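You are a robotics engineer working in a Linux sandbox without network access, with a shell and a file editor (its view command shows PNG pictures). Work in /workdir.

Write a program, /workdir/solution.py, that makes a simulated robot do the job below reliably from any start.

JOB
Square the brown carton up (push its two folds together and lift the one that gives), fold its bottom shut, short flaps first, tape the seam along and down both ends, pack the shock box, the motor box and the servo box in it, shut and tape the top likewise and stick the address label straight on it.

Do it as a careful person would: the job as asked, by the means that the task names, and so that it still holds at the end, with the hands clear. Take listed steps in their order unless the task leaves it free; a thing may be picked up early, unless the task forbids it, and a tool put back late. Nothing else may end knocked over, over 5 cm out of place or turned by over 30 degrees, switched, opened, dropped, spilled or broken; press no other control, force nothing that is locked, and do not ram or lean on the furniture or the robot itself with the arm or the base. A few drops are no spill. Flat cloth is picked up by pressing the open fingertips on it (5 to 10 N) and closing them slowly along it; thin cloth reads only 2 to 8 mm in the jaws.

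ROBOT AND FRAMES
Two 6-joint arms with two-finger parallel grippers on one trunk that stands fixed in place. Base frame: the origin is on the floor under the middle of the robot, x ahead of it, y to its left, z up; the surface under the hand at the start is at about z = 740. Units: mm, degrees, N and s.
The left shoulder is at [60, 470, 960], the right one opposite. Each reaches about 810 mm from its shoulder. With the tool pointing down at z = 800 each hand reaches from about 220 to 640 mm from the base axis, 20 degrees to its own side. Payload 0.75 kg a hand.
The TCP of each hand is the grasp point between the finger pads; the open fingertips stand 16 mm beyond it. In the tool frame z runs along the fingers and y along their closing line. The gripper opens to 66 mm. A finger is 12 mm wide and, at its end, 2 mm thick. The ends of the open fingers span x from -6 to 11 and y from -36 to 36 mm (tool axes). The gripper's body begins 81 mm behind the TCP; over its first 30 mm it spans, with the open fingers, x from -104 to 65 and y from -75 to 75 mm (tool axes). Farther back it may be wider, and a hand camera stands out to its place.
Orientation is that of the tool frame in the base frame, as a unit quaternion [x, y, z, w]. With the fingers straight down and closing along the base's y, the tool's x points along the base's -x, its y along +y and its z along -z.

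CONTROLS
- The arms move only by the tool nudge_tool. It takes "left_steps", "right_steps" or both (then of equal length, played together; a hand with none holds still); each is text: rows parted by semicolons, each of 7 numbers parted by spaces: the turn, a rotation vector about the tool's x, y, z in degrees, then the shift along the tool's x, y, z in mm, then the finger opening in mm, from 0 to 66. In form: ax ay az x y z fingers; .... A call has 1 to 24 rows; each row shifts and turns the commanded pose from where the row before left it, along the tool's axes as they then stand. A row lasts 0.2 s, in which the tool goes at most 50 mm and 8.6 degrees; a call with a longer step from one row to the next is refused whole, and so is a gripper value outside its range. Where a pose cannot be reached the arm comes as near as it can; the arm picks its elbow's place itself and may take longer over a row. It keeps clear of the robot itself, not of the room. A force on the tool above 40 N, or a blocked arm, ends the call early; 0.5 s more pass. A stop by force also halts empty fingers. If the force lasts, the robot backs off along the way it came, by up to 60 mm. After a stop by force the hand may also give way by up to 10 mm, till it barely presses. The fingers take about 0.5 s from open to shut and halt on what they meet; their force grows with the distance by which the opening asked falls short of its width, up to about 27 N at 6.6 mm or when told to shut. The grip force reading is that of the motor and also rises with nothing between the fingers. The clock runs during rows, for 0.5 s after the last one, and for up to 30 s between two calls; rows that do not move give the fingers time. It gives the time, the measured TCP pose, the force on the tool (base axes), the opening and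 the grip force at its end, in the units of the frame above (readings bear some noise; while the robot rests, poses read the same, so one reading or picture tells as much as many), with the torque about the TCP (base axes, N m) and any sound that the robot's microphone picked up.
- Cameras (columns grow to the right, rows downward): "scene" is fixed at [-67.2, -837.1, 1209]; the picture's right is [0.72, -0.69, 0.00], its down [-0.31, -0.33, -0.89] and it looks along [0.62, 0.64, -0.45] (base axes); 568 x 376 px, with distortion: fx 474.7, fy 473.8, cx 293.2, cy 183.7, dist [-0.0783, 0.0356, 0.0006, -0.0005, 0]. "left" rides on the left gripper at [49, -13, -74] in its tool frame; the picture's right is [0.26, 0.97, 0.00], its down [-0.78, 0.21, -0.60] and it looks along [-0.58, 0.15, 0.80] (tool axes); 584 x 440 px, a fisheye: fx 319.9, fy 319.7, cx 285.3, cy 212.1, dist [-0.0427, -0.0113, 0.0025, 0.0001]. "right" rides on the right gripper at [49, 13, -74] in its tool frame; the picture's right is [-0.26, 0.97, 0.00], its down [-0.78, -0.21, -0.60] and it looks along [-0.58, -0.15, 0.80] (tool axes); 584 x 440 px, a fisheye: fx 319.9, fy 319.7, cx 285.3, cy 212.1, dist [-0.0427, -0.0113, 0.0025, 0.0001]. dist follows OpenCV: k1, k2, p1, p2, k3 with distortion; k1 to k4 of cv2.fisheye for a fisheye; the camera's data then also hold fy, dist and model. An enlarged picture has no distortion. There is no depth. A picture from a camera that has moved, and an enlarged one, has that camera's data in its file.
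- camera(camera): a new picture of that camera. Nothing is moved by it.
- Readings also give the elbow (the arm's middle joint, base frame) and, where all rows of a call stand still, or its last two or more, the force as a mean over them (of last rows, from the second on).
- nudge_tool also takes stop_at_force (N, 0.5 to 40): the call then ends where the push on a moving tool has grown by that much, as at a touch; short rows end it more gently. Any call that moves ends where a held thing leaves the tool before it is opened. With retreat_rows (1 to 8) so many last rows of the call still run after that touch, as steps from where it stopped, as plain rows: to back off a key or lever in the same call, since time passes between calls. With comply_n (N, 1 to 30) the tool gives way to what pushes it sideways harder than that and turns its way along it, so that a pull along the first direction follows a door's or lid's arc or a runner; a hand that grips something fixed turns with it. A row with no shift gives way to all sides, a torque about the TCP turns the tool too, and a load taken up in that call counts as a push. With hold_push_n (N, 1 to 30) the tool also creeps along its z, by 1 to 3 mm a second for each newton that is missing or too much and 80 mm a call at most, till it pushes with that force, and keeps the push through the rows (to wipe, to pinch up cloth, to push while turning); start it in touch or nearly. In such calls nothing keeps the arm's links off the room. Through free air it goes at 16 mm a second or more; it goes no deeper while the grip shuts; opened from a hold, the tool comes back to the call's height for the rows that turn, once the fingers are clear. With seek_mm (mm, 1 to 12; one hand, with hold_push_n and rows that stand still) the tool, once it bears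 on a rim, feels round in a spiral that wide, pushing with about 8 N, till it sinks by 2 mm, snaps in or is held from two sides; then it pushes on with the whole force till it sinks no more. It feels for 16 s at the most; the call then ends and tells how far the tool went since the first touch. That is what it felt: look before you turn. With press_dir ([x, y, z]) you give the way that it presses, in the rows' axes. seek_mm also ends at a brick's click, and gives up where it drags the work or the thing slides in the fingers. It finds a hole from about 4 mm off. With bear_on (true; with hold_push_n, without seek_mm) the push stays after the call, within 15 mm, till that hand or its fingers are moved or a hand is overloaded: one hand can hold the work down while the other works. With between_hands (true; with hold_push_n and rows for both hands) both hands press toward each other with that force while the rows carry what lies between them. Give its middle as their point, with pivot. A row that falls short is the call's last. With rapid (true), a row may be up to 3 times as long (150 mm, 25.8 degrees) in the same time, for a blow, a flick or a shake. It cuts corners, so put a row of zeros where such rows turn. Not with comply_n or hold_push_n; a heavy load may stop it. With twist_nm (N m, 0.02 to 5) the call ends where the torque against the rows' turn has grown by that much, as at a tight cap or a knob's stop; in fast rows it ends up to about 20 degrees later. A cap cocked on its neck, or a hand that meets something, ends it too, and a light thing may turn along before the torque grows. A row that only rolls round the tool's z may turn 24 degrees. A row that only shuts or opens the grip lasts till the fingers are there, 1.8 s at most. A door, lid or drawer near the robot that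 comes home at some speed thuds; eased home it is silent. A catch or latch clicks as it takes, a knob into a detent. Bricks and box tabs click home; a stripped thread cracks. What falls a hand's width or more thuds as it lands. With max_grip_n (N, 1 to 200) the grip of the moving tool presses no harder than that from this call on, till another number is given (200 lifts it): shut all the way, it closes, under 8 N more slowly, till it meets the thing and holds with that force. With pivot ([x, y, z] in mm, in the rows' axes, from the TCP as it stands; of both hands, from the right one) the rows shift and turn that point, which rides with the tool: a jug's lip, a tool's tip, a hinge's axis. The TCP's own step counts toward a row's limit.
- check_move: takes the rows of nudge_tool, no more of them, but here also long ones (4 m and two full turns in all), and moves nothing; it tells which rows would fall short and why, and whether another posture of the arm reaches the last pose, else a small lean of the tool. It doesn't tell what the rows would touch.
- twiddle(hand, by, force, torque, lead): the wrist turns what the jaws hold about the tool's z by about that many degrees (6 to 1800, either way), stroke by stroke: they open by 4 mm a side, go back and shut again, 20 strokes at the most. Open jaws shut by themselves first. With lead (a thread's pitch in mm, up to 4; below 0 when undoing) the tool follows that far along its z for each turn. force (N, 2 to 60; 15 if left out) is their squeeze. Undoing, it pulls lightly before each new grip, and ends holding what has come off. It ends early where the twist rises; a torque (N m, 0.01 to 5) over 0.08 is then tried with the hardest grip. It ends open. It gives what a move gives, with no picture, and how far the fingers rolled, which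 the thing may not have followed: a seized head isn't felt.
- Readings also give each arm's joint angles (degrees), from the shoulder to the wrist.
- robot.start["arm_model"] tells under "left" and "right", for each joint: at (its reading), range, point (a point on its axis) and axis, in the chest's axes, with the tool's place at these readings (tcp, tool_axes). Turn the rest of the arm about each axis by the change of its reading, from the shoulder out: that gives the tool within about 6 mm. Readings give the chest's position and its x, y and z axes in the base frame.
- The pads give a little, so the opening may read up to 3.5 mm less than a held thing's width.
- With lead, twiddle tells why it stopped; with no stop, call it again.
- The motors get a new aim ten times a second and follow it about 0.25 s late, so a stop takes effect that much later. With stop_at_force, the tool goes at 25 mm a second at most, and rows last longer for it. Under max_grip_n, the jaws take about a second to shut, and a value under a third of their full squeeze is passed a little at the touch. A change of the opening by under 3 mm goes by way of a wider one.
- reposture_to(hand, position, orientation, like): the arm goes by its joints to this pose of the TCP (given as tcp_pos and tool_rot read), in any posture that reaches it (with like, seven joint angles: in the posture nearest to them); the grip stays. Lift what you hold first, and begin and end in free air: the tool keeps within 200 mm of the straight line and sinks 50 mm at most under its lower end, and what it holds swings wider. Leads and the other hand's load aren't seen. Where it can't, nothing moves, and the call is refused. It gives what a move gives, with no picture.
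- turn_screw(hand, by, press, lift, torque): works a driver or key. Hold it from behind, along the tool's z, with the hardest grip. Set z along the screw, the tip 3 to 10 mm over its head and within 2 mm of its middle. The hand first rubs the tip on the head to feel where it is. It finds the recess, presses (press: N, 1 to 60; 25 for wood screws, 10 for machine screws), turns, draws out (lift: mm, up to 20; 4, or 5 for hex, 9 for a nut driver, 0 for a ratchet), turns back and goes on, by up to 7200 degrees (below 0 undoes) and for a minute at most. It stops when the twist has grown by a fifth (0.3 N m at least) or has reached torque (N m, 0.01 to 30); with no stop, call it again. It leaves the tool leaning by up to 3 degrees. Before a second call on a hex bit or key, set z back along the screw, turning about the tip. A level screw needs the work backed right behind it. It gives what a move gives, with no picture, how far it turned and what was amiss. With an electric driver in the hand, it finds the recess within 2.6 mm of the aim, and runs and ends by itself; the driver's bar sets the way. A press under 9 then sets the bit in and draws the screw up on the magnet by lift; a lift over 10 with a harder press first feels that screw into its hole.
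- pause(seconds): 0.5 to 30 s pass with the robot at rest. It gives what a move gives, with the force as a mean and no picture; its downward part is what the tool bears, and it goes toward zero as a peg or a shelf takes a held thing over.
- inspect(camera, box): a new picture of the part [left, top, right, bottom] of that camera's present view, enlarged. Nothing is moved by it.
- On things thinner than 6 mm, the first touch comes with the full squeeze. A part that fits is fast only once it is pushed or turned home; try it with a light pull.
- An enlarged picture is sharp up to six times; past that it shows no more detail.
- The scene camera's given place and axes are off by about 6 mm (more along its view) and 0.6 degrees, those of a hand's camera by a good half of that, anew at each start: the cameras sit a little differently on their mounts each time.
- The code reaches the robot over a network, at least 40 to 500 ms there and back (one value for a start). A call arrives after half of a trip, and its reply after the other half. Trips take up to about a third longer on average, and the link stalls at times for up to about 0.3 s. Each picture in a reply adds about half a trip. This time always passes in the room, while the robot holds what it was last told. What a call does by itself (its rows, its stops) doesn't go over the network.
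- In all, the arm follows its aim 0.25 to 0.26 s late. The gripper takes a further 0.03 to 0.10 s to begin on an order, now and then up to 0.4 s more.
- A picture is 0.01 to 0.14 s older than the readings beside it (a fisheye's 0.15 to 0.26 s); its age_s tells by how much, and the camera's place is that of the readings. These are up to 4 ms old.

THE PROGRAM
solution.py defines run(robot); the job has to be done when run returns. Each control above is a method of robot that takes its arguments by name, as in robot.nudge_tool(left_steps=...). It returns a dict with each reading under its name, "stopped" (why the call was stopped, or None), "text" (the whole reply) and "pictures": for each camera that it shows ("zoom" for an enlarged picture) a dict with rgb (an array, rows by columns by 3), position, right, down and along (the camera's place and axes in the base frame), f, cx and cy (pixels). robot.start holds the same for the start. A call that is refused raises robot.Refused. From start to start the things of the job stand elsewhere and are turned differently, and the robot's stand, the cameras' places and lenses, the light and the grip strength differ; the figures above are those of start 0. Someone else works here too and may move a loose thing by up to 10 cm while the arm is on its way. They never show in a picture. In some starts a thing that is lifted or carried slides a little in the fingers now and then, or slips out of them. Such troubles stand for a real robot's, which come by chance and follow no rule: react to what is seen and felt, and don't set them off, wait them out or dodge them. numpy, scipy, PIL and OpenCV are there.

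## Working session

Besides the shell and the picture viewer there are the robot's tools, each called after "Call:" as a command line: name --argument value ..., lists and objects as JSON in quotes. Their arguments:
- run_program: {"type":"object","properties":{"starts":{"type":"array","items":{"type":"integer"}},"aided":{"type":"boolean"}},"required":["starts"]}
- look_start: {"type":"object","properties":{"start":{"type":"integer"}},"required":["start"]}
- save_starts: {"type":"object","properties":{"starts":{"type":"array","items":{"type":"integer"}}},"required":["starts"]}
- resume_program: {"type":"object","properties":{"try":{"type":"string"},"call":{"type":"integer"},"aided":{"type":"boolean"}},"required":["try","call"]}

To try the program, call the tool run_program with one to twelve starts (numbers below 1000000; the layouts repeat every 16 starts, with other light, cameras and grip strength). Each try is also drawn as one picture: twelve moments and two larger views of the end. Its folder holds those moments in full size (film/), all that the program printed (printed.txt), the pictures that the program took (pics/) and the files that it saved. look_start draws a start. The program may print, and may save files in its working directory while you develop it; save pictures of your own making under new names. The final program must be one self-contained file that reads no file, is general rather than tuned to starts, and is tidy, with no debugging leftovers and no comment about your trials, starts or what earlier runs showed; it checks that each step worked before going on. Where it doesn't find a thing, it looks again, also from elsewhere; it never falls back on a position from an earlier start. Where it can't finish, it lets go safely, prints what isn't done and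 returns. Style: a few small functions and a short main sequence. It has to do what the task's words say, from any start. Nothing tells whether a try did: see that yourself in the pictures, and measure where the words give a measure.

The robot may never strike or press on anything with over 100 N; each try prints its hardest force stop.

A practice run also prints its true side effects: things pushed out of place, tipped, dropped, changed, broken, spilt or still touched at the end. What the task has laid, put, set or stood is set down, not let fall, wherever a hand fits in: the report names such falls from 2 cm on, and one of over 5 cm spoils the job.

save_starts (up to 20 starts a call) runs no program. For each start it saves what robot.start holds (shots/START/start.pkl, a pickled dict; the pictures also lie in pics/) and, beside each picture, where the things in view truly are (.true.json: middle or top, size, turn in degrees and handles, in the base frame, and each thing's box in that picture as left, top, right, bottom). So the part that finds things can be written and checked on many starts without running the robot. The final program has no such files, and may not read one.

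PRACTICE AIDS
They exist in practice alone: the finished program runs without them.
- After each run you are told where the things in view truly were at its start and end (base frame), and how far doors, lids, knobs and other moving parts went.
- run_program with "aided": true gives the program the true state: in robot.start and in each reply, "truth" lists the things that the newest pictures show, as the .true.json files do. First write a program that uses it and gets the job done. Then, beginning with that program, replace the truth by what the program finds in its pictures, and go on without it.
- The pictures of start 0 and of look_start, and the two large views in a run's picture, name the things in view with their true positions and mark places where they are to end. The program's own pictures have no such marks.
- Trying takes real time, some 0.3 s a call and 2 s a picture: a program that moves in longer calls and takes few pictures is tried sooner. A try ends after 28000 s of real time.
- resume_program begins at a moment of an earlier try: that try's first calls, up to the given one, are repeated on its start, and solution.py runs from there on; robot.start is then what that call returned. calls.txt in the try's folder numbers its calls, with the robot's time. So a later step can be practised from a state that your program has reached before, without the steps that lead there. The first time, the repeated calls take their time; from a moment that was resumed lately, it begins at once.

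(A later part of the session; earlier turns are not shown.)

```bash
cd /workdir; sed -n 1,420p src/job.py
```

```text
# ---------------------------------------------------------------- the bench

GUN_WEIGHT = 4
NEAR, FAR = 1, -1    # its long sides, and their places among its flaps
TRUNK = 178, 0, 840    # just off the upper front edge of the robot's trunk
# The room that things take, as the opposite corners of blocks.
BULK = {"tape gun": [((-65, -12, -50), (65, 12, 45)), ((72, -24, -50), (174, 78, 57)), ((160, -45, -50), (250, 15, 54))],
        "address label": [((-57, -40, -50), (0, 40, 76)), ((-34, -60, -50), (86, 60, 76))],
        "open carton": [((-160, -75, -150), (160, 75, 55)), ((-108, -143, -150), (108, 90, 60))],
        **{name: [((-a / 2, -b / 2, -50), (a / 2, b / 2, c + 6))] for name, (_, a, b, c) in BOXES.items()}}
# For the first look round, by the left and the right hand: a place on the table, how to point, and from how far.
SURVEY = [(((400, 130), (-45, 0, 0), 430), ((500, -500), (0, 0, 0), 400)),
          (((540, 80), (-15, 40, -90), 380), ((440, -270), (20, 0, 0), 430)),
          (((400, 130), (-20, 20, 0), 330), ((520, -250), (0, 40, -90), 330)),
          (((540, 90), (-10, 35, 90), 350), ((440, -270), (50, 20, -170), 430)),
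          (((440, -200), (-60, 25, 0), 430), ((520, -80), (50, 25, 0), 430)),
          (((440, -200), (-64, 50, 90), 430), ((440, -270), (90, 20, 0), 430)),
          (((420, -150), (-76, 55, 180), 430), ((440, -270), (95, 45, 90), 430))]


def gripper(gap):
    """Points on the hand's rail, camera, motor, wrist and finger roots."""
    return np.vstack([block((-35, 17), range(-75, 76, 25), (-112, -88)), block((62,), (-24, 24), (-106, -82)),
                      block((-107,), (-22, 22), (-148, -108)), block((-30, 30), (-30, 30), (-240, -170)),
                      block((-30, 30), np.linspace(-1, 1, 5) * (24 + gap / 2), (-66,))])


def sight(arm, target, R, distance, lean=1.0):
    """The pose from which the hand's camera has target between the fingertips or, with less lean, ahead of them."""
    camera = np.array([46, 13 * arm.signs[0], -90])
    return Pose(target + R @ (distance * unit(camera * (lean, lean, 1)) - camera), R, 66)


class Bench(Rig):
    """Keeps track of where things are. The carton's frame has x along the seam, to the left, and y toward the robot."""

    def __init__(self, robot):
        super().__init__(robot)
        self.places, self.views, self.tried = {}, [], 0
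        self.gun_home = self.work = self.carton = self.skew = self.flaps = None

    def clearance(self, points, but=None):
        least = 1000
        for name in BULK.keys() & self.places.keys() - {but}:
            inside = self.places[name].inverse().at(points)
            least = min(least, *(np.maximum(low - inside, inside - high).max(1).min() for low, high in BULK[name]))
        return least

    def merit(self, arm, path):
        points = np.vstack([pose.at(gripper(pose.gap or 0)) for pose in path])
        return min(arm.ease(path), self.clearance(points), (points - TRUNK)[:, ::2].max(1).min(), points[:, 2].min() - TABLE, 14)

    def choose(self, arm, paths, enough=14):
        """The first of paths that is clear enough of the joints' ends and of the things around, or else the best."""
        rated = []
        for path in paths:
            rated.append((path, self.merit(arm, path)))
            if rated[-1][1] >= enough:
                break
        return best(rated)[0]

    def see(self, *arms):
        self.wait(0.5)
        self.views = [View(self.robot.camera(camera=arm.name)["pictures"][arm.name], arm) for arm in arms]
        return self.views

    def look_round(self):
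        views = []
        for pair in SURVEY:
            self.travel({arm: [sight(arm, (*place, TABLE), pointing(*way), distance) + Y * (0, 30, -30, 15)[self.tried]]
                         for arm, (place, way, distance) in zip(self.arms, pair)})
            views += self.see(*self.arms)
        return views

    def survey(self):
        """Calibrate the arms, find the things, and pick a place for the carton where each hand reaches one end."""
        views = self.look_round()
        require(calibrate(self.arms, views, find_flat(views[1::2])[0]) < 1.5, "the hands' views do not agree")
        for name, finder in FINDERS.items():
            numbers, quality = finder(views)
            require(quality > 0.15, f"the {name} is not in sight")
            self.places[name] = placed(*numbers)
        label, gun = self.places["address label"].p, self.places["tape gun"].p
        y = max(min(label[1] - 200, *(self.places[name].p[1] - 280 for name in BOXES), -225), min(gun[1] + 268, -211), -278)
        self.work = placed(np.clip(label[0] - 145, 360, 375), y, 116 + max(y + 250, 0) / 8)

    def find(self, name, arm, roll=0):
        """Look at a thing afresh, from above, and from elsewhere if need be."""
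        last = self.places[name]
        target = last.at((60, 10, 30) if name == "tape gun" else (0, 0, 30))
        aim, fits = heading(target - arm.shoulder), []
        for swing, more in ((0, 0), (25, 90), (-25, 90)):
            distance = more + (300 if name in BOXES else 380)
            self.travel({arm: self.choose(arm, ([sight(arm, target, pointing(aim + swing + skew, tilt, roll), distance, 0.7)]
                                                for tilt in range(roll // 9, 70, 10) for skew in (0, 20, -20)))})
            fits.append(FINDERS[name](self.see(arm), None if swing else last.p))
            if best(fits)[1] > 0.55:
                break
        require(best(fits)[1] > 0.35, f"the {name} is not in sight")
        self.places[name] = placed(*best(fits)[0])
        return self.places[name]

    def end(self, arm, carton=None):
        """The middle of the upper crease at the arm's end of the carton, with x pointing inward."""
        return (carton or self.carton) @ Pose(R=turn(Z, 180 * (arm is self.left))) @ Pose(-104 * X)

    def locate(self, *arms, enough=0.5):
        """Look at the standing carton from its ends, and measure its place, its skew and its flaps."""
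        arms, height = arms or self.arms, round(self.carton.p[2] - TABLE)
        guess = np.array([*self.carton.p[:2], self.carton.yaw, 0, *self.flaps])
        spread = (30, 30, 15, 4 if len(arms) > 1 else 1, 15, 15, 15, 15)
        for distance, shifts in ((420, (0,)), (520, (0, 70, -70))):
            self.travel({arm: self.choose(arm, ([sight(arm, self.carton.p, self.end(arm).R @ pointing(skew, tilt, 180), distance, 0.8)]
                                                for tilt in (66, 74, 58) for skew in (0, -15, 15, -30, -45))) for arm in arms})
            views = self.see(*arms)
            numbers, quality = best(fit(views, lambda n: standing_carton(n, height), guess + np.r_[x, y, np.zeros(6)], spread, 60)
                                    for x in shifts for y in shifts)
            if quality > enough:
                self.carton, self.skew, self.flaps = placed(*numbers[:3], TABLE + height), numbers[3], numbers[4:]
                return
        raise Failed("the carton does not stand as it should")

    def amber(self, spots):
        """How strong the colour is at these spots, given from the carton's left end: 0.4 on card, twice that on tape."""
        view = self.views[0]
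        return np.median(view.sample(view.strength, self.end(self.left).at(spots)[None]))

    def park(self, arm):
        side = arm.signs[0]
        self.travel({arm: [Pose((340, -60 - 440 * side, 1020), pointing(10 * side - 15, 20), 66)]})

    def let_go(self, arm):
        """Lower what the hand holds till it rests, open the fingers and draw back."""
        with contextlib.suppress(Failed):
            if arm.goal.gap == 0 and arm.pose.gap > 1.5:
                self.set_down(arm, TABLE + 12)
        with contextlib.suppress(Failed):
            self.grip(arm, min(max(arm.pose.gap, 0) + 12, 66), max_grip_n=200)
            outs = [arm.goal + (Z * 20 - arm.goal.R[:, 2] * back) for back in (45, 15, -10)]
            self.move({arm: self.choose(arm, ([out, out + Z * rise] for rise in (120, 70, 20) for out in outs), 5)}, 15)
        self.agree(arm)

    def attempt(self, step, *details):
        """Do a step; when it fails, get the hands clear, look again and begin it anew. Tells whether it got done."""
        arms = [arm for arm in self.arms if not arm.push.any()]
        for self.tried in range(4):
            try:
                if self.tried and self.carton:
                    self.locate(*arms)
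                step(self, *details)
                return True
            except (Failed, self.robot.Refused) as why:
                print("Trouble:", why)
                for arm in arms:
                    self.let_go(arm)
        return False


# ---------------------------------------------------------------- squaring the carton up

def pressing(bench, arm, sheet, spots):
    """A pose in which the fingertips, as wide apart as can be, press on one of these spots of the flat carton."""
    return bench.choose(arm, ([Pose(spot, pointing(heading(spot - arm.shoulder) + skew, tilt), gap)] for gap in (66, 24)
                              for spot in sheet.at(spots) for tilt in (0, 20, 32, 41, 47) for skew in (0, 20, -20)), 5)[0]


def slide_into_reach(bench):
    """Drag the flat carton to where the right hand gets at its near edge and the left hand at its left fold."""
    arm = bench.right
    rim = block(range(-126, 127, 42), (-181, 181), (0,))
    goal = max((placed(455, y, -3) for y in range(-180, -340, -10)), key=lambda place: min(bench.clearance(place.at(rim)), 20))
    for _ in range(4):
        sheet = bench.find("flat carton", arm)
        if abs(sheet.p - goal.p).max() < 15 and abs(sheet.yaw - goal.yaw) < 7:
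            return sheet
        hand = sheet.inverse() @ pressing(bench, arm, sheet, [(0, -10, 10)])
        bench.travel({arm: [sheet @ hand + Z * 70, goal @ hand]})
        bench.move({arm: sheet @ hand}, 12)
        bench.move({arm: [sheet @ hand] * 3 + [goal @ hand] * 2}, 8, 3, {arm: 3.5 * unit(goal.p - sheet.p) - 7 * Z})
        bench.move({arm: [arm.goal, arm.goal + Z * 70]}, 20)
    raise Failed("the flat carton does not slide")


def pinch_upper_flap(bench):
    """Hook the upper of the near flaps up with a fingertip, then pinch it by its crease. Returns the left fold."""
    left, right = bench.arms
    sheet = slide_into_reach(bench)
    hold = pressing(bench, left, sheet, [(-20, 70, 9), (-70, 80, 9), (-70, 110, 9), (-75, 130, 9), (-75, 150, 9)])

    def at_edge(x, z):
        return sheet @ Pose((x, -68, z), pointing(0, 52, -90)) @ Pose(35 * Y * np.sign(pointing(0, 52, -90)[2, 1]), gap=66)

    def on_flap(out, angle, tilt, gap):
        return sheet @ Pose((-51 - out * cos(angle), -68, 10.5 + out * sin(angle)), pointing(0, tilt, -90), gap)

    raised = sheet @ Pose((-60, 110, 260), turn(X, -108) @ pointing(0, 80, -90))
    bench.travel({left: [hold + Z * 90, hold], right: [at_edge(-142, 100), at_edge(-142, 0), on_flap(70, 58, 36, 0), raised]})
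    bench.move({left: hold, right: at_edge(-142, 14)}, 14)
    bench.move({left: [hold] * 5, right: at_edge(-142, 7)}, 3, push={left: -18 * Z})
    bench.set_down(right, at_edge(0, -9).p[2], 3)
    height = (right.pose.p - at_edge(0, 0).p)[2] + (3, 6, 2, 12)[bench.tried]
    bench.move({right: [at_edge(-142, height), at_edge(-120, height)]}, 4)
    bench.grip(right, 0)
    bench.check_hold(right, 1, 7.5, "flap")
    bench.move({right: [on_flap(68, 18, 52, 0), on_flap(67, 30, 48, 0), on_flap(66, 45, 42, 0), on_flap(66, 62, 33, 0)]}, 6)
    bench.wait(3)
    bench.check_hold(right, 1, 4.5, "flap")
    bench.grip(right, 24)
    bench.move({right: [on_flap(55, 55, 40, 24), on_flap(35, 42, 48, 24), on_flap(15, 45, 50, 20)]}, 6)
    bench.grip(right, 0)
    bench.check_hold(right, 1, 4.5, "flap")
    bench.move({left: [hold, hold + Z * 70, hold + (-80, 200, 200)]}, 25)
    return sheet @ Pose(182 * Y, turn(Z, 2))


def square_up(bench):
    """Stand the flat carton on one fold and push the other toward it till the tube opens, then stand it on end."""
    arm = bench.right
    bench.park(bench.left)
    fold = pinch_upper_flap(bench)

    def holding(foot, raised, opened, slant):
        across, normal = turn(X, opened - raised) @ -Y, turn(X, opened - raised) @ Z
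        ahead = X * cos(slant) - normal * sin(slant)
        return fold @ Pose(foot + turn(X, -raised) @ Y * -152 + across * 98 - X * 51 - ahead * 15, axes(ahead, across))

    foot = np.array([0, -150, 3])
    bench.move({arm: [holding(foot * k / 8 + Z * min(24, 14 * k), 2 + 13.5 * k, 2, max(10, 40 - 6 * k)) for k in range(1, 9)]}, 25, 6)
    bench.move({arm: [holding(foot, 110 + 0.35 * a, a, max(10, a - 124)) for a in (2, 20, 45, 75, 105, 130, 144)]}, 10, 4)
    bench.wait(7)
    bench.move({arm: [holding(foot, 152, 120, 15), holding(foot, 142, 90, 15), holding(foot + Z * 60, 130, 90, 15)]}, 20)
    bench.check_hold(arm, 1, 4.5, "carton")
    stand, hand = placed(*bench.work.p[:2], 105), Pose((7, -80, 71), axes(-Z * cos(10) + Y * sin(10), -X))
    way = [Pose(stand.p + (1.9 * a - 66, 0.2 * a - 18, 125 * cos(a) + 75 * sin(a) + 55 + a * 0.15), turn(Z, 105 - a / 6) @ turn(X, -a)) @ hand
           for a in (90, 70, 50, 30, 15, 0)]
    bench.move({arm: way}, 20)
    bench.move({arm: [stand @ Pose((0, near, 125 + up)) @ hand for near, up in ((62, 38), (35, 24), (0, 6))]}, 8)    # it hangs aslant
    bench.set_down(arm, TABLE + 185)
    bench.check_hold(arm, 1, 4.5, "carton")
    bench.grip(arm, 40)
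    bench.move({arm: Pose(arm.goal.p + stand.R @ (0, -26, 70), stand.R @ axes(-Z * cos(6) - Y * sin(6), -X))}, 12)
    bench.carton, bench.flaps = stand + Z * UPSIDE_DOWN, np.array([0, 0, 0, -15.0])
    bench.locate()


# ---------------------------------------------------------------- flaps

def fork(side, angle, gap, tilt, along):
    """From an end of the carton: the fingers on both faces of a long flap that is folded in by angle."""
    return Pose((0, 75 * side, 3.5), turn(X, angle * side)) @ Pose((along, 0, 52), pointing(0, tilt, 180), gap)


def on_short(angle, out):
    """From an end of the carton: a point on the outer face of the short flap."""
    return turn(Y, angle) @ (-4, 0, out)


def fold_short_flaps(bench):
    """Fold both short flaps in, and crease each well past shut so that it stays down."""
    left, right = bench.arms
    bench.locate()
    carton, ends = bench.carton, {arm: bench.end(arm) for arm in bench.arms}

    def poke(arm, angle, out, tilt):
        return Pose(ends[arm].at(on_short(angle, out)) - carton.R @ Y * 12, carton.R @ turn(X, -10) @ pointing(0, tilt, 90), 0)

    def arc(flap):
        start = min(flap, 30) - 26
        return [(start + 20, 150), (start, 100), (start, 62), (start / 2, 60), (0, 60), (30, 58), (60, 55), (92, 52)]

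    def backing(out, z):
        return ends[left] @ Pose((-3 - out, 12, z), pointing(-12, 48, 180), 0)

    paths = {left: bench.choose(left, ([ends[left] @ Pose(on_short(*spot), pointing(skew, tilt, 180), 0) for spot in arc(bench.flaps[0])]
                                       for tilt in (50, 58, 66) for skew in (-12, -22))),
             right: [poke(right, *spot, 52 - max(0, spot[0] - 80)) for spot in arc(bench.flaps[2])]}
    bench.travel(paths)
    bench.move({arm: path[1:3] for arm, path in paths.items()}, 20)
    bench.move({arm: path[3:5] for arm, path in paths.items()}, 10)
    bench.move({arm: path[5:] for arm, path in paths.items()}, 8, push={left: -7 * Z, right: -5 * Z})
    bench.move({right: [poke(right, 110, 50, 30), poke(right, 130, 48, 15), poke(right, 152, 45, 0)]}, 8, push={right: carton.R @ (-5, 0, -5)})
    bench.wait(8)
    bench.move({right: [poke(right, 110, 50, 10), poke(right, 70, 60, 10)]}, 15)
    bench.move({left: [left.goal + Z * 50] + [Pose(backing(*spot).p, left.goal.R) for spot in ((30, 40), (20, -35), (0, -35))]}, 15)
    bench.move({right: [right.goal + Z * 45, poke(left, 30, 70, 40)]})
    bench.move({right: [poke(left, *spot) for spot in ((60, 56, 38), (92, 52, 34), (110, 50, 30), (130, 48, 30), (146, 45, 25))]},
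               8, push={right: carton.R @ (5, 0, -5)})
    bench.wait(8)
    bench.move({right: [poke(left, 110, 50, 30), poke(left, 70, 60, 35), poke(left, 45, 140, 35)],
                left: Pose(backing(60, 10).p, left.goal.R)}, 15)
    bench.flaps[::2] = 90
    bench.locate()
    require(min(bench.flaps[::2]) > 60, "a short flap has sprung back")


def bend_long_flap(bench, side, yaw, angle, tilts=(70, 62, 78), along=30):
    """Pinch a long flap, bring the carton to its place by it, and roll it in by angle. Returns the way to let go."""
    arm, start = bench.right, bench.flaps[side]
    placed_anew = placed(*bench.work.p[:2], yaw, bench.carton.p[2])
    here, there = bench.end(arm), bench.end(arm, placed_anew)

    def way(tilt):
        path = [here @ fork(side, start, (66 if start < 20 else 40) * part, tilt, along) for part in (1, 0.75, 0.5, 0.3, 0.15, 0, 0)]
        path += [here @ fork(side, start * part, 0, tilt, along) for part in (0.7, 0.35, 0)]
        path += [there @ fork(side, angle * part, 0, tilt, along) for part in (0, 0.25, 0.5, 0.75, 1, 0.8)]
        path += [there @ fork(side, angle * 0.75, 18, tilt, along) @ Pose(-back * Z, gap=18) for back in (0, 68)]
        return [path[0] + (Z * up - path[0].R[:, 2] * 62) for up in (50, 0)] + path

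    path = bench.choose(arm, map(way, tilts))
    bench.travel({arm: path})
    bench.move({arm: path[1:9]}, 18)
    bench.check_hold(arm, 1, 6, "flap")
    bench.move({arm: path[9:13]}, 8, 4)
    bench.move({arm: path[13:17]}, 8, 5, {arm: -4 * Z})
    bench.wait(6)
    bench.check_hold(arm, 1, 8, "flap")
    bench.carton, bench.flaps[side] = placed_anew, angle
    return path[17:]


def hold_long_flaps_shut(bench):
    """Fold the long flaps, and hold them down with the left hand's fingers astride the seam."""
    left, right = bench.arms
    bench.move({right: bend_long_flap(bench, NEAR, 100, 76)}, 12, 5)
    bench.flaps[NEAR] = 42
    bench.locate()
    release = bend_long_flap(bench, FAR, bench.work.yaw, 76)
    bench.locate(left)
    spots = (-40, -16, 100), (35, -16, 75), (48, -16, 48), (50, 0, 27), (50, 0, 11)
    path = bench.choose(left, ([bench.end(left) @ Pose(spot, pointing(0, tilt), 62) for spot in spots] for tilt in (48, 54, 60, 65)))
    bench.travel({left: path})
    bench.move({left: path[1]})
    bench.move({left: path[2:4]}, 6, push={left: -4 * Z})
    bench.move({right: release}, 10, 5)
    bench.move({left: path[4]}, 6, push={left: -16 * Z})
    bench.flaps[:] = 90
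    bench.locate(right)
    require(min(bench.flaps) > 60, "a long flap has sprung back")


def spread_short_flaps(bench):
    """Bend the short flaps outward, each hand pulling against the other, to make room for packing."""
    def hook(angle, out, gap, tilt, roll):
        return Pose(turn(Y, angle) @ Z * out, pointing(0, tilt, roll)) @ Pose(-np.sign(roll) * gap / 2 * Y, gap=gap)

    arc = (10, 150, 66), (22, 65, 66), (0, 58, 66), (-25, 55, 50), (-50, 54, 30), (-80, 53, 30), (-40, 54, 30), (-20, 110, 30)
    paths = {arm: bench.choose(arm, ([bench.end(arm) @ hook(*spot, tilt, roll) for spot in arc]
                                     for tilt in (45, 38, 55) for roll in (90, -90))) for arm in bench.arms}
    bench.travel(paths)
    bench.move({arm: path[1:6] for arm, path in paths.items()}, 9)
    bench.wait(7)
    bench.move({arm: path[6:] for arm, path in paths.items()}, 12)
    bench.flaps[::2] = -44
    bench.locate()
    require(max(bench.flaps[::2]) < -20, "a short flap has sprung back")


def spread_far_flap(bench):
    """Bend the far flap outward with the left fingertips while the right hand holds the carton by the near one."""
    left, right = bench.arms
    release = bend_long_flap(bench, NEAR, bench.work.yaw, -22, (20, 28, 12), 160)
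    arc = (15, 130), (28, 60), (2, 58), (0, 58), (-15, 58), (-30, 57), (-60, 55), (-85, 53), (-102, 52), (-45, 56), (-20, 130)
    path = bench.choose(left, ([bench.end(left) @ Pose((45, 75, 3.5) + turn(X, angle) @ Z * out, pointing(0, tilt, roll), 0)
                                for angle, out in arc] for tilt in (48, 40, 58, 66) for roll in (180, 0)))
    toward = bench.carton.R @ Y
    bench.travel({left: path})
    bench.move({left: path[1:3]}, 8)
    bench.move({left: path[3:6], right: right.goal}, 5, push={left: -5 * toward, right: 4 * toward - 4 * Z}, build=1.5)
    bench.move({left: path[6:9], right: right.goal}, 7, push={left: -2 * toward - 6 * Z, right: toward - 5 * Z}, build=1)
    bench.wait(7)
    bench.move({left: path[9:]}, 12)
    bench.move({right: release}, 12)
    bench.flaps[1::2] = -9, -55
    bench.locate()
    require(bench.flaps[FAR] < -38, "the far flap has sprung back")


# ---------------------------------------------------------------- taping

def gun_grip(droop, along=0, aside=0):
    """The hand on the gun's handle, in the gun's frame. The gun may droop between the pads, and slide."""
    return Pose((42 + along, 0, aside - 15.7), turn(Y, -droop)) @ Pose((3, 0, -1.3), pointing(0, 0, 180), 0)


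def rolling(bench, grip, *spots):
    """Hand poses that put the roller so far along the seam and so high above it, with the gun leaning so much."""
    return [bench.carton @ Pose((along, 0, up + 8), turn(Y, lean) @ axes(Y, -Z)) @ Pose(-ROLLER) @ grip for along, up, lean in spots]


def raising_gun(bench, place, droop):
    """The hand's way as it raises the gun's handle, from flat on the table to droop, and then lifts the gun."""
    head, grip = place.at((240, 0, 0)), place @ Pose(29 * Z) @ gun_grip(0)
    spots = [head + turn(place.R @ Y, angle) @ (grip.p - head) for angle in np.linspace(0, droop, 5)]
    spots.append(grip.p + Z * 250)
    return bench.choose(bench.right, ([Pose(grip.p + turn(Z, skew) @ (spot - grip.p), turn(Z, skew) @ grip.R) for spot in spots]
                                      for skew in (0, 7, -7)))


def take_gun(bench):
    """Pick the gun up, hang it before the carton's right end and measure how it sits in the hand."""
    left, right = bench.arms
    place = bench.find("tape gun", right, 180)
    path = raising_gun(bench, place, 36)
    bench.travel({right: [path[0].opened(55) + Z * 150] + path})
    bench.move({right: path[0]}, 15)
    bench.grip(right, 0, max_grip_n=12)
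    bench.check_hold(right, 12, 26, "tape gun")
    bench.gun_home = bench.gun_home or place + Y * np.clip(bench.work.p[1] - 270 - place.p[1], -20, 0)
    bench.move({right: path[:5]}, 10)
    bench.grip(right, 0, max_grip_n=200)
    bench.move({right: path[5]}, 14, push={right: GUN_WEIGHT * Z})
    numbers = (40, 0, 0)
    for arm, parts in ((right, GUN_SIDE), (left, GUN_FRONT)):
        path = rolling(bench, gun_grip(*numbers), (-155, 50, -10), (-140, -56, -10), (0, 12, -15), (128, 0, 65), (110, -45, 65))
        bench.travel({right: path}, 25, 6, {right: GUN_WEIGHT * Z})
        numbers, quality = fit(bench.see(arm), lambda n: tape_gun(right.pose @ gun_grip(*n).inverse(), parts), numbers, (15, 8, 5), 100)
        require(quality > 0.1, "the tape gun hangs askew")
    bench.check_hold(right, 12, 26, "tape gun")
    return gun_grip(*numbers)
```

```bash
cd /workdir; sed -n 420,669p src/job.py
```

```text
def run_tape(bench, grip):
    """Roll the tape up the right end, along the seam and down the left end, and tip the blade in to cut it."""
    left, right = bench.arms
    right.point = grip.inverse().at(ROLLER)

    def roll(speed, ahead, down, *spots):
        bench.sounds, push = "", bench.carton.R @ (ahead, 0, GUN_WEIGHT - down)
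        bench.move({right: rolling(bench, grip, *spots)}, speed, 4, {right: push}, build=0.5)
        return bench.sounds

    roll(15, 0, 0, (-150, 45, -10))
    for force in (8, 10, 12):
        roll(12, 0, 0, (-145, 0, -10), (-145, -54, -10), (-124, -54, -10))
        if roll(4, force, -1, *[(-120, -54, -10)] * 15, (-120, 2, -10)).split("snap")[-1].count("rip") > 1:
            break
    require("rip" in bench.sounds, "the tape does not take on the right end")
    roll(2, 4, -1, (-120, 16, -10), (-120, 27, -10))
    roll(3, 0, 0, (-96, 27, -14))
    require("rip" in roll(4, 0.5, 6, *[(-99, 10, -16)] * 7, (-78, 10, -16)), "the tape does not take on the seam")
    require((right.goal.p - right.pose.p) @ bench.carton.R @ X < 8, "the roller has slipped off the edge")
    require("rip" in roll(6, 1, 6, (0, 10, -15)), "the tape does not take on the seam")
    aside = bench.choose(left, ([bench.end(left) @ Pose((26, 58, up), pointing(skew, tilt)) @ Pose(33 * Y, gap=66) for up in (31, 9)]
                                for skew in (-22, -12) for tilt in (50, 58, 65)))
    bench.move({left: [left.goal + Z * 22, aside[0]]}, 10)
    bench.move({left: aside[1]}, 8, push={left: -16 * Z})
    steep = next((lean for lean in (65, 61, 57) if right.stretch(rolling(bench, grip, (134, 10, lean))[0]) < 592), 53)
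    roll(6, 2, 6, (50, 10, 5), (100, 10, 45))
    roll(4, 0, 3, (129, 10, steep - 5))
    roll(4, 0, 0, (132, 0, steep))
    require("rip" in roll(3, -8, 0, *[(118, -2, steep)] * 5, (118, -43, steep)), "the tape does not take on the left end")
    require(any("snap" in roll(5, -6, 0, (118, -45, lean)) for lean in (43, 36, 29, 22)), "the tape is not cut")
    roll(6, 0, 0, (150, -30, 24))
    roll(20, 0, 0, (150, 45, 12), (0, 60, 0), (-180, 80, -10))


def put_gun_back(bench):
    arm = bench.right
    path = raising_gun(bench, bench.gun_home, 45)[::-1]
    bench.travel({arm: path}, 25, 6, {arm: GUN_WEIGHT * Z})
    bench.move({arm: path[1:]}, 10)
    bench.grip(arm, 55)
    bench.move({arm: arm.goal + Z * 200})
    bench.places["tape gun"], bench.gun_home = bench.gun_home, None


def tape_seam(bench):
    """Tape the seam that the left hand holds shut, and lay the gun back, however the taping went."""
    arm = bench.right
    try:
        run_tape(bench, take_gun(bench))
    except Failed:
        bench.move({arm: arm.goal + Z * 110}, 10, push={arm: GUN_WEIGHT * Z})
        raise
    finally:
        arm.point = np.zeros(3)
        if arm.goal.gap == 0 and arm.pose.gap > 12:
            put_gun_back(bench)


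def check_tape(bench):
    arm = bench.left
    bench.move({arm: [arm.goal, arm.goal + (-5, 12, 30), arm.goal + (-30, 70, 100)]}, 15)
    bench.locate()
    require(bench.amber(block(range(10, 200, 10), (-10, 0, 10), (8,))) > 0.55, "no tape shows on the seam")
    require(bench.amber(block((-5,), (-10, 0, 10), range(-35, 0, 5))) > 0.5, "no tape shows on the left end")


# ---------------------------------------------------------------- turning over, packing, labelling

def roll_quarter(bench, near, low, high):
    """Lift the carton between the fingertips, as on an axle, so that its weight swings it round by a quarter turn.

    The axle lies so much nearer than the carton's middle, at the height low before the turn and high after it."""
    start, top = bench.carton @ Pose((0, near, TABLE - bench.carton.p[2])), np.hypot(low, high) + 14
    spots = [(start, out, z) for out, z in [(50, 210), (30, low + 30), (22, low)] + [(7, low)] * 5]
    spots += [(bench.work, out, z) for out, z in [(7, top)] * 6 + [(7, high), (22, high + 3), (35, high + 70)]]
    holds = (47, 0), (58, 180), (38, 0), (52, 180), (58, 0), (65, 180)    # tilts and rolls at which the pads touch
    paths = {arm: bench.choose(arm, ([bench.end(arm, place) @ Pose((-out, 0, z), turn(X, lean) @ pointing(0, *hold), 0) for place, out, z in spots]
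                                     for lean in (0, 20, -20, 40, -40) for hold in holds), 10) for arm in bench.arms}
    bench.travel(paths)
    bench.move({arm: path[1:3] for arm, path in paths.items()}, 15)
    bench.move({arm: path[3] for arm, path in paths.items()}, 5)
    bench.move({arm: path[4:-2] for arm, path in paths.items()}, 5, push={arm: bench.end(arm).R @ X * 8 for arm in paths})
    bench.move({arm: [arm.goal] * 3 + path[-2:] for arm, path in paths.items()}, 12)
    bench.carton = bench.work + Z * (bench.carton.p[2] - TABLE)


def count_quarters(bench, expected):
    """Locate the carton, and tell how many quarter turns it has made from where the tape shows on its end."""
    for _ in range(3):
        bench.carton = placed(*bench.carton.p[:2], bench.carton.yaw, TABLE + STANCES[expected])
        bench.flaps[:] = 90 * (expected < 2)
        bench.locate(enough=0.3)
        patch = block((-5,), (-10, 0, 10), range(45, 71, 5))
        shown = np.argmax([bench.amber(Pose(Z * (83 - STANCES[expected]), turn(X, -90 * k)).at(patch)) for k in range(3)])
        if shown == expected:
            return shown
        expected = shown
    raise Failed("it does not show which way up the carton is")


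def turn_over(bench):
    quarters = count_quarters(bench, 1) if bench.tried else 0
    for k, grip in enumerate([(42, 110, 119), (3, 77, 91)][quarters:], quarters + 1):
        roll_quarter(bench, *grip)
        require(count_quarters(bench, k) == k, "the carton has not turned with the hands")


def at_box(bench, arm, name, place, tilts=(4, 10, 16)):
    """The way down to a box, with the fingers across it."""
    place = place @ Pose(R=turn(Z, 180 * (place.R[:, 0] @ (place.p - arm.shoulder) < 0)))
    return bench.choose(arm, ([place @ Pose((8 * (arm is bench.right), 0, 15), pointing(0, tilt)) @ Pose(-up * Z, gap=BOXES[name][2] + 18)
                               for up in (90, 0)] for tilt in tilts))


def take_box(bench, arm, name, path):
    require(arm.ease(path[:2]) > -3, f"the {name} is out of reach")
    bench.travel({arm: path})
    bench.move({arm: path[1]}, 14)
    bench.grip(arm, 0)
    bench.check_hold(arm, 18, 50, name)
    bench.move({arm: arm.goal @ Pose(-60 * Z)}, 15)
    bench.check_hold(arm, 18, 50, name)


def bring_box_nearer(bench, name):
    """The left hand sets a box down on a free spot that the right hand reaches."""
    left, right = bench.arms
    _, length, width, _ = BOXES[name]
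    bench.park(right)
    place = bench.find(name, left)
    room = block(np.linspace(-length / 2, length / 2, 5), (-width / 2 - 20, 0, width / 2 + 20), (0,))

    def merit(spot):
        return min(bench.clearance(spot.at(room), name), bench.merit(right, at_box(bench, right, name, spot)))

    spots = [placed(x, y, yaw) for y in range(-50, 90, 20) for x in range(330, 480, 20) for yaw in (-60, -90, -30)]
    spots = [spot for spot in spots if bench.clearance(spot.at(room), name) > 0 and np.hypot(*(spot.p - right.shoulder)[:2]) < 635]
    require(spots, f"there is no room to hand the {name} over")
    spot = max(spots, key=merit)
    path = bench.choose(left, (at_box(bench, left, name, place, [tilt]) + at_box(bench, left, name, spot, [tilt]) for tilt in (12, 20, 28)))
    take_box(bench, left, name, path)
    bench.move({left: [path[3] @ Pose(-up * Z) for up in (60, 0)]}, 16)
    bench.grip(left, width + 18)
    bench.places[name] = spot
    bench.move({left: path[2]})


def shows_inside(bench, name, along):
    """Whether a look into the carton shows that box."""
    arm = bench.right
    bench.travel({arm: [bench.carton @ Pose((along / 2, 45, 150), pointing(-90, -12), 66)]})
    view, = bench.see(arm)
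    floor = bench.carton.at(block(range(-90, 91, 10), range(-60, 61, 10), (-70,)))
    return view.sample(view.mask(BOXES[name][0]), floor[None]).sum() > 4


def pack(bench, name, along, lean):
    """Put a box in the carton, so far along it, with the hand leaning away from the nearer end."""
    arm, width = bench.right, BOXES[name][2]
    if bench.tried and shows_inside(bench, name, along):
        return
    bench.places["open carton"] = bench.carton
    if bench.merit(arm, at_box(bench, arm, name, bench.places[name])) < 5:
        bring_box_nearer(bench, name)
    bench.locate()
    bench.park(bench.left)
    take_box(bench, arm, name, at_box(bench, arm, name, bench.find(name, arm)))
    spots = (0, 215, 0), (0.8 * along, 130, lean), (along, 70, lean), (along, 17 + width / 2 * sin(abs(lean)), lean)
    way = [bench.carton @ Pose((x, -8, z - UPRIGHT), turn(Y, slant) @ pointing(-90, 4)) for x, z, slant in spots]
    bench.move({arm: [arm.goal @ Pose(-80 * Z), (arm.goal @ Pose(-145 * Z)).toward(way[0], 0.2), way[0]]}, 25)
    bench.move({arm: way}, 12, 4)
    bench.check_hold(arm, 18, 50, name)
    bench.grip(arm, width + 9)
    bench.move({arm: way[::-1]}, 20)
    require(shows_inside(bench, name, along), f"the {name} is not in the carton")
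    del bench.places[name], bench.places["open carton"]


def stick_label(bench):
    """The left hand peels the label off by its overhang and lays it along the carton; the right presses it down."""
    left, right = bench.arms
    bench.park(right)
    feeder, top = bench.find("address label", left), bench.end(left) @ Pose((100, 18, 7))
    peel = (-100, 100, 40), (-85, 0, 40), (-47, 0, 40), (-47, 0, 20), (-47, 0, 0), (-47, 0, 0), (-44, 30, 0), (-35, 70, 0), (-35, 150, 0)
    lay = (-28, 120, 0), (-28, 55, 0), (-36, 40, 3), (-43, 20, 7), (-46, 5, 10)
    path = bench.choose(left, ([feeder @ Pose((x, 0, 75 + z), pointing(skew, 77, roll), gap) for x, z, gap in peel]
                               + [top @ Pose((x, 0, z), turn(Y, dip) @ pointing(skew, 77, roll), 0) for x, z, dip in lay]
                               for skew in (0, -20, 20, -32) for roll in (90, -90)))

    def dab(x, up):
        return top @ Pose((x, 0, up), pointing(180, 35), 30)

    def press(*places):
        for x in places:
            bench.move({right: [right.goal + Z * 15, dab(x, 15)]}, 12)
            bench.move({right: dab(x, 0)}, 5, push={right: -6 * Z})

    bench.travel({left: path})
    bench.move({left: path[1]})
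    bench.move({left: path[2:9]}, 8)
    bench.travel({left: path[9:]}, 20)
    bench.travel({right: [sight(right, top.p, top.R @ pointing(180, 50, 180), 340, 0.8)]})
    numbers, quality = fit(bench.see(right), lambda n: hanging_label(top @ Pose((-28, 0, 117)), n), (-10, 0, 0, 20, 30), (6, 6, 8, 20, 20), 20)
    bench.move({left: path[10:]}, 6)
    bench.travel({right: [dab(90, 70), dab(-48, 0)]})
    press(45, 10)
    bench.grip(left, 8)
    bench.move({left: left.goal + top.R @ (-40, 0, 3)}, 5)
    bench.move({left: left.goal + top.R @ (-60, 0, 80)})
    press(-20, -48)
    bench.move({right: [right.goal + Z * 20, dab(40, 120)]}, 15)
    bench.locate()
    numbers, quality = find_label(bench.views, top.p, top.p[2] - TABLE)
    require(quality > 0.3 and np.linalg.norm(numbers[:2] - top.p[:2]) < 45, "the label is not on the carton")
    if abs(wrap(numbers[2] - top.yaw, 180)) > 8:
        print("Not done: the label is not straight")


# ---------------------------------------------------------------- the job

STEPS = [("find the things", Bench.survey),
         ("square the carton up", square_up),
         ("fold the bottom's short flaps", fold_short_flaps),
         ("fold the bottom's long flaps", hold_long_flaps_shut),
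         ("tape the bottom", tape_seam),
         ("check the bottom's tape", check_tape),
         ("turn the carton over", turn_over),
         ("spread the top's short flaps", spread_short_flaps),
         ("spread the top's far flap", spread_far_flap),
         ("pack the shock box", pack, "shock box", -60, 12),
         ("pack the motor box", pack, "motor box", -6, 0),
         ("pack the servo box", pack, "servo box", 59, -12),
         ("fold the top's short flaps", fold_short_flaps),
         ("fold the top's long flaps", hold_long_flaps_shut),
         ("tape the top", tape_seam),
         ("check the top's tape", check_tape),
         ("stick the label on", stick_label)]


def run(robot):
    bench = Bench(robot)
    for k, (_, *step) in enumerate(STEPS):
        if not bench.attempt(*step):
            bench.let_go(bench.left)
            print("Not done:", "; ".join(name for name, *_ in STEPS[k:]))
            return
    print("The carton is packed, taped and labelled.")
```

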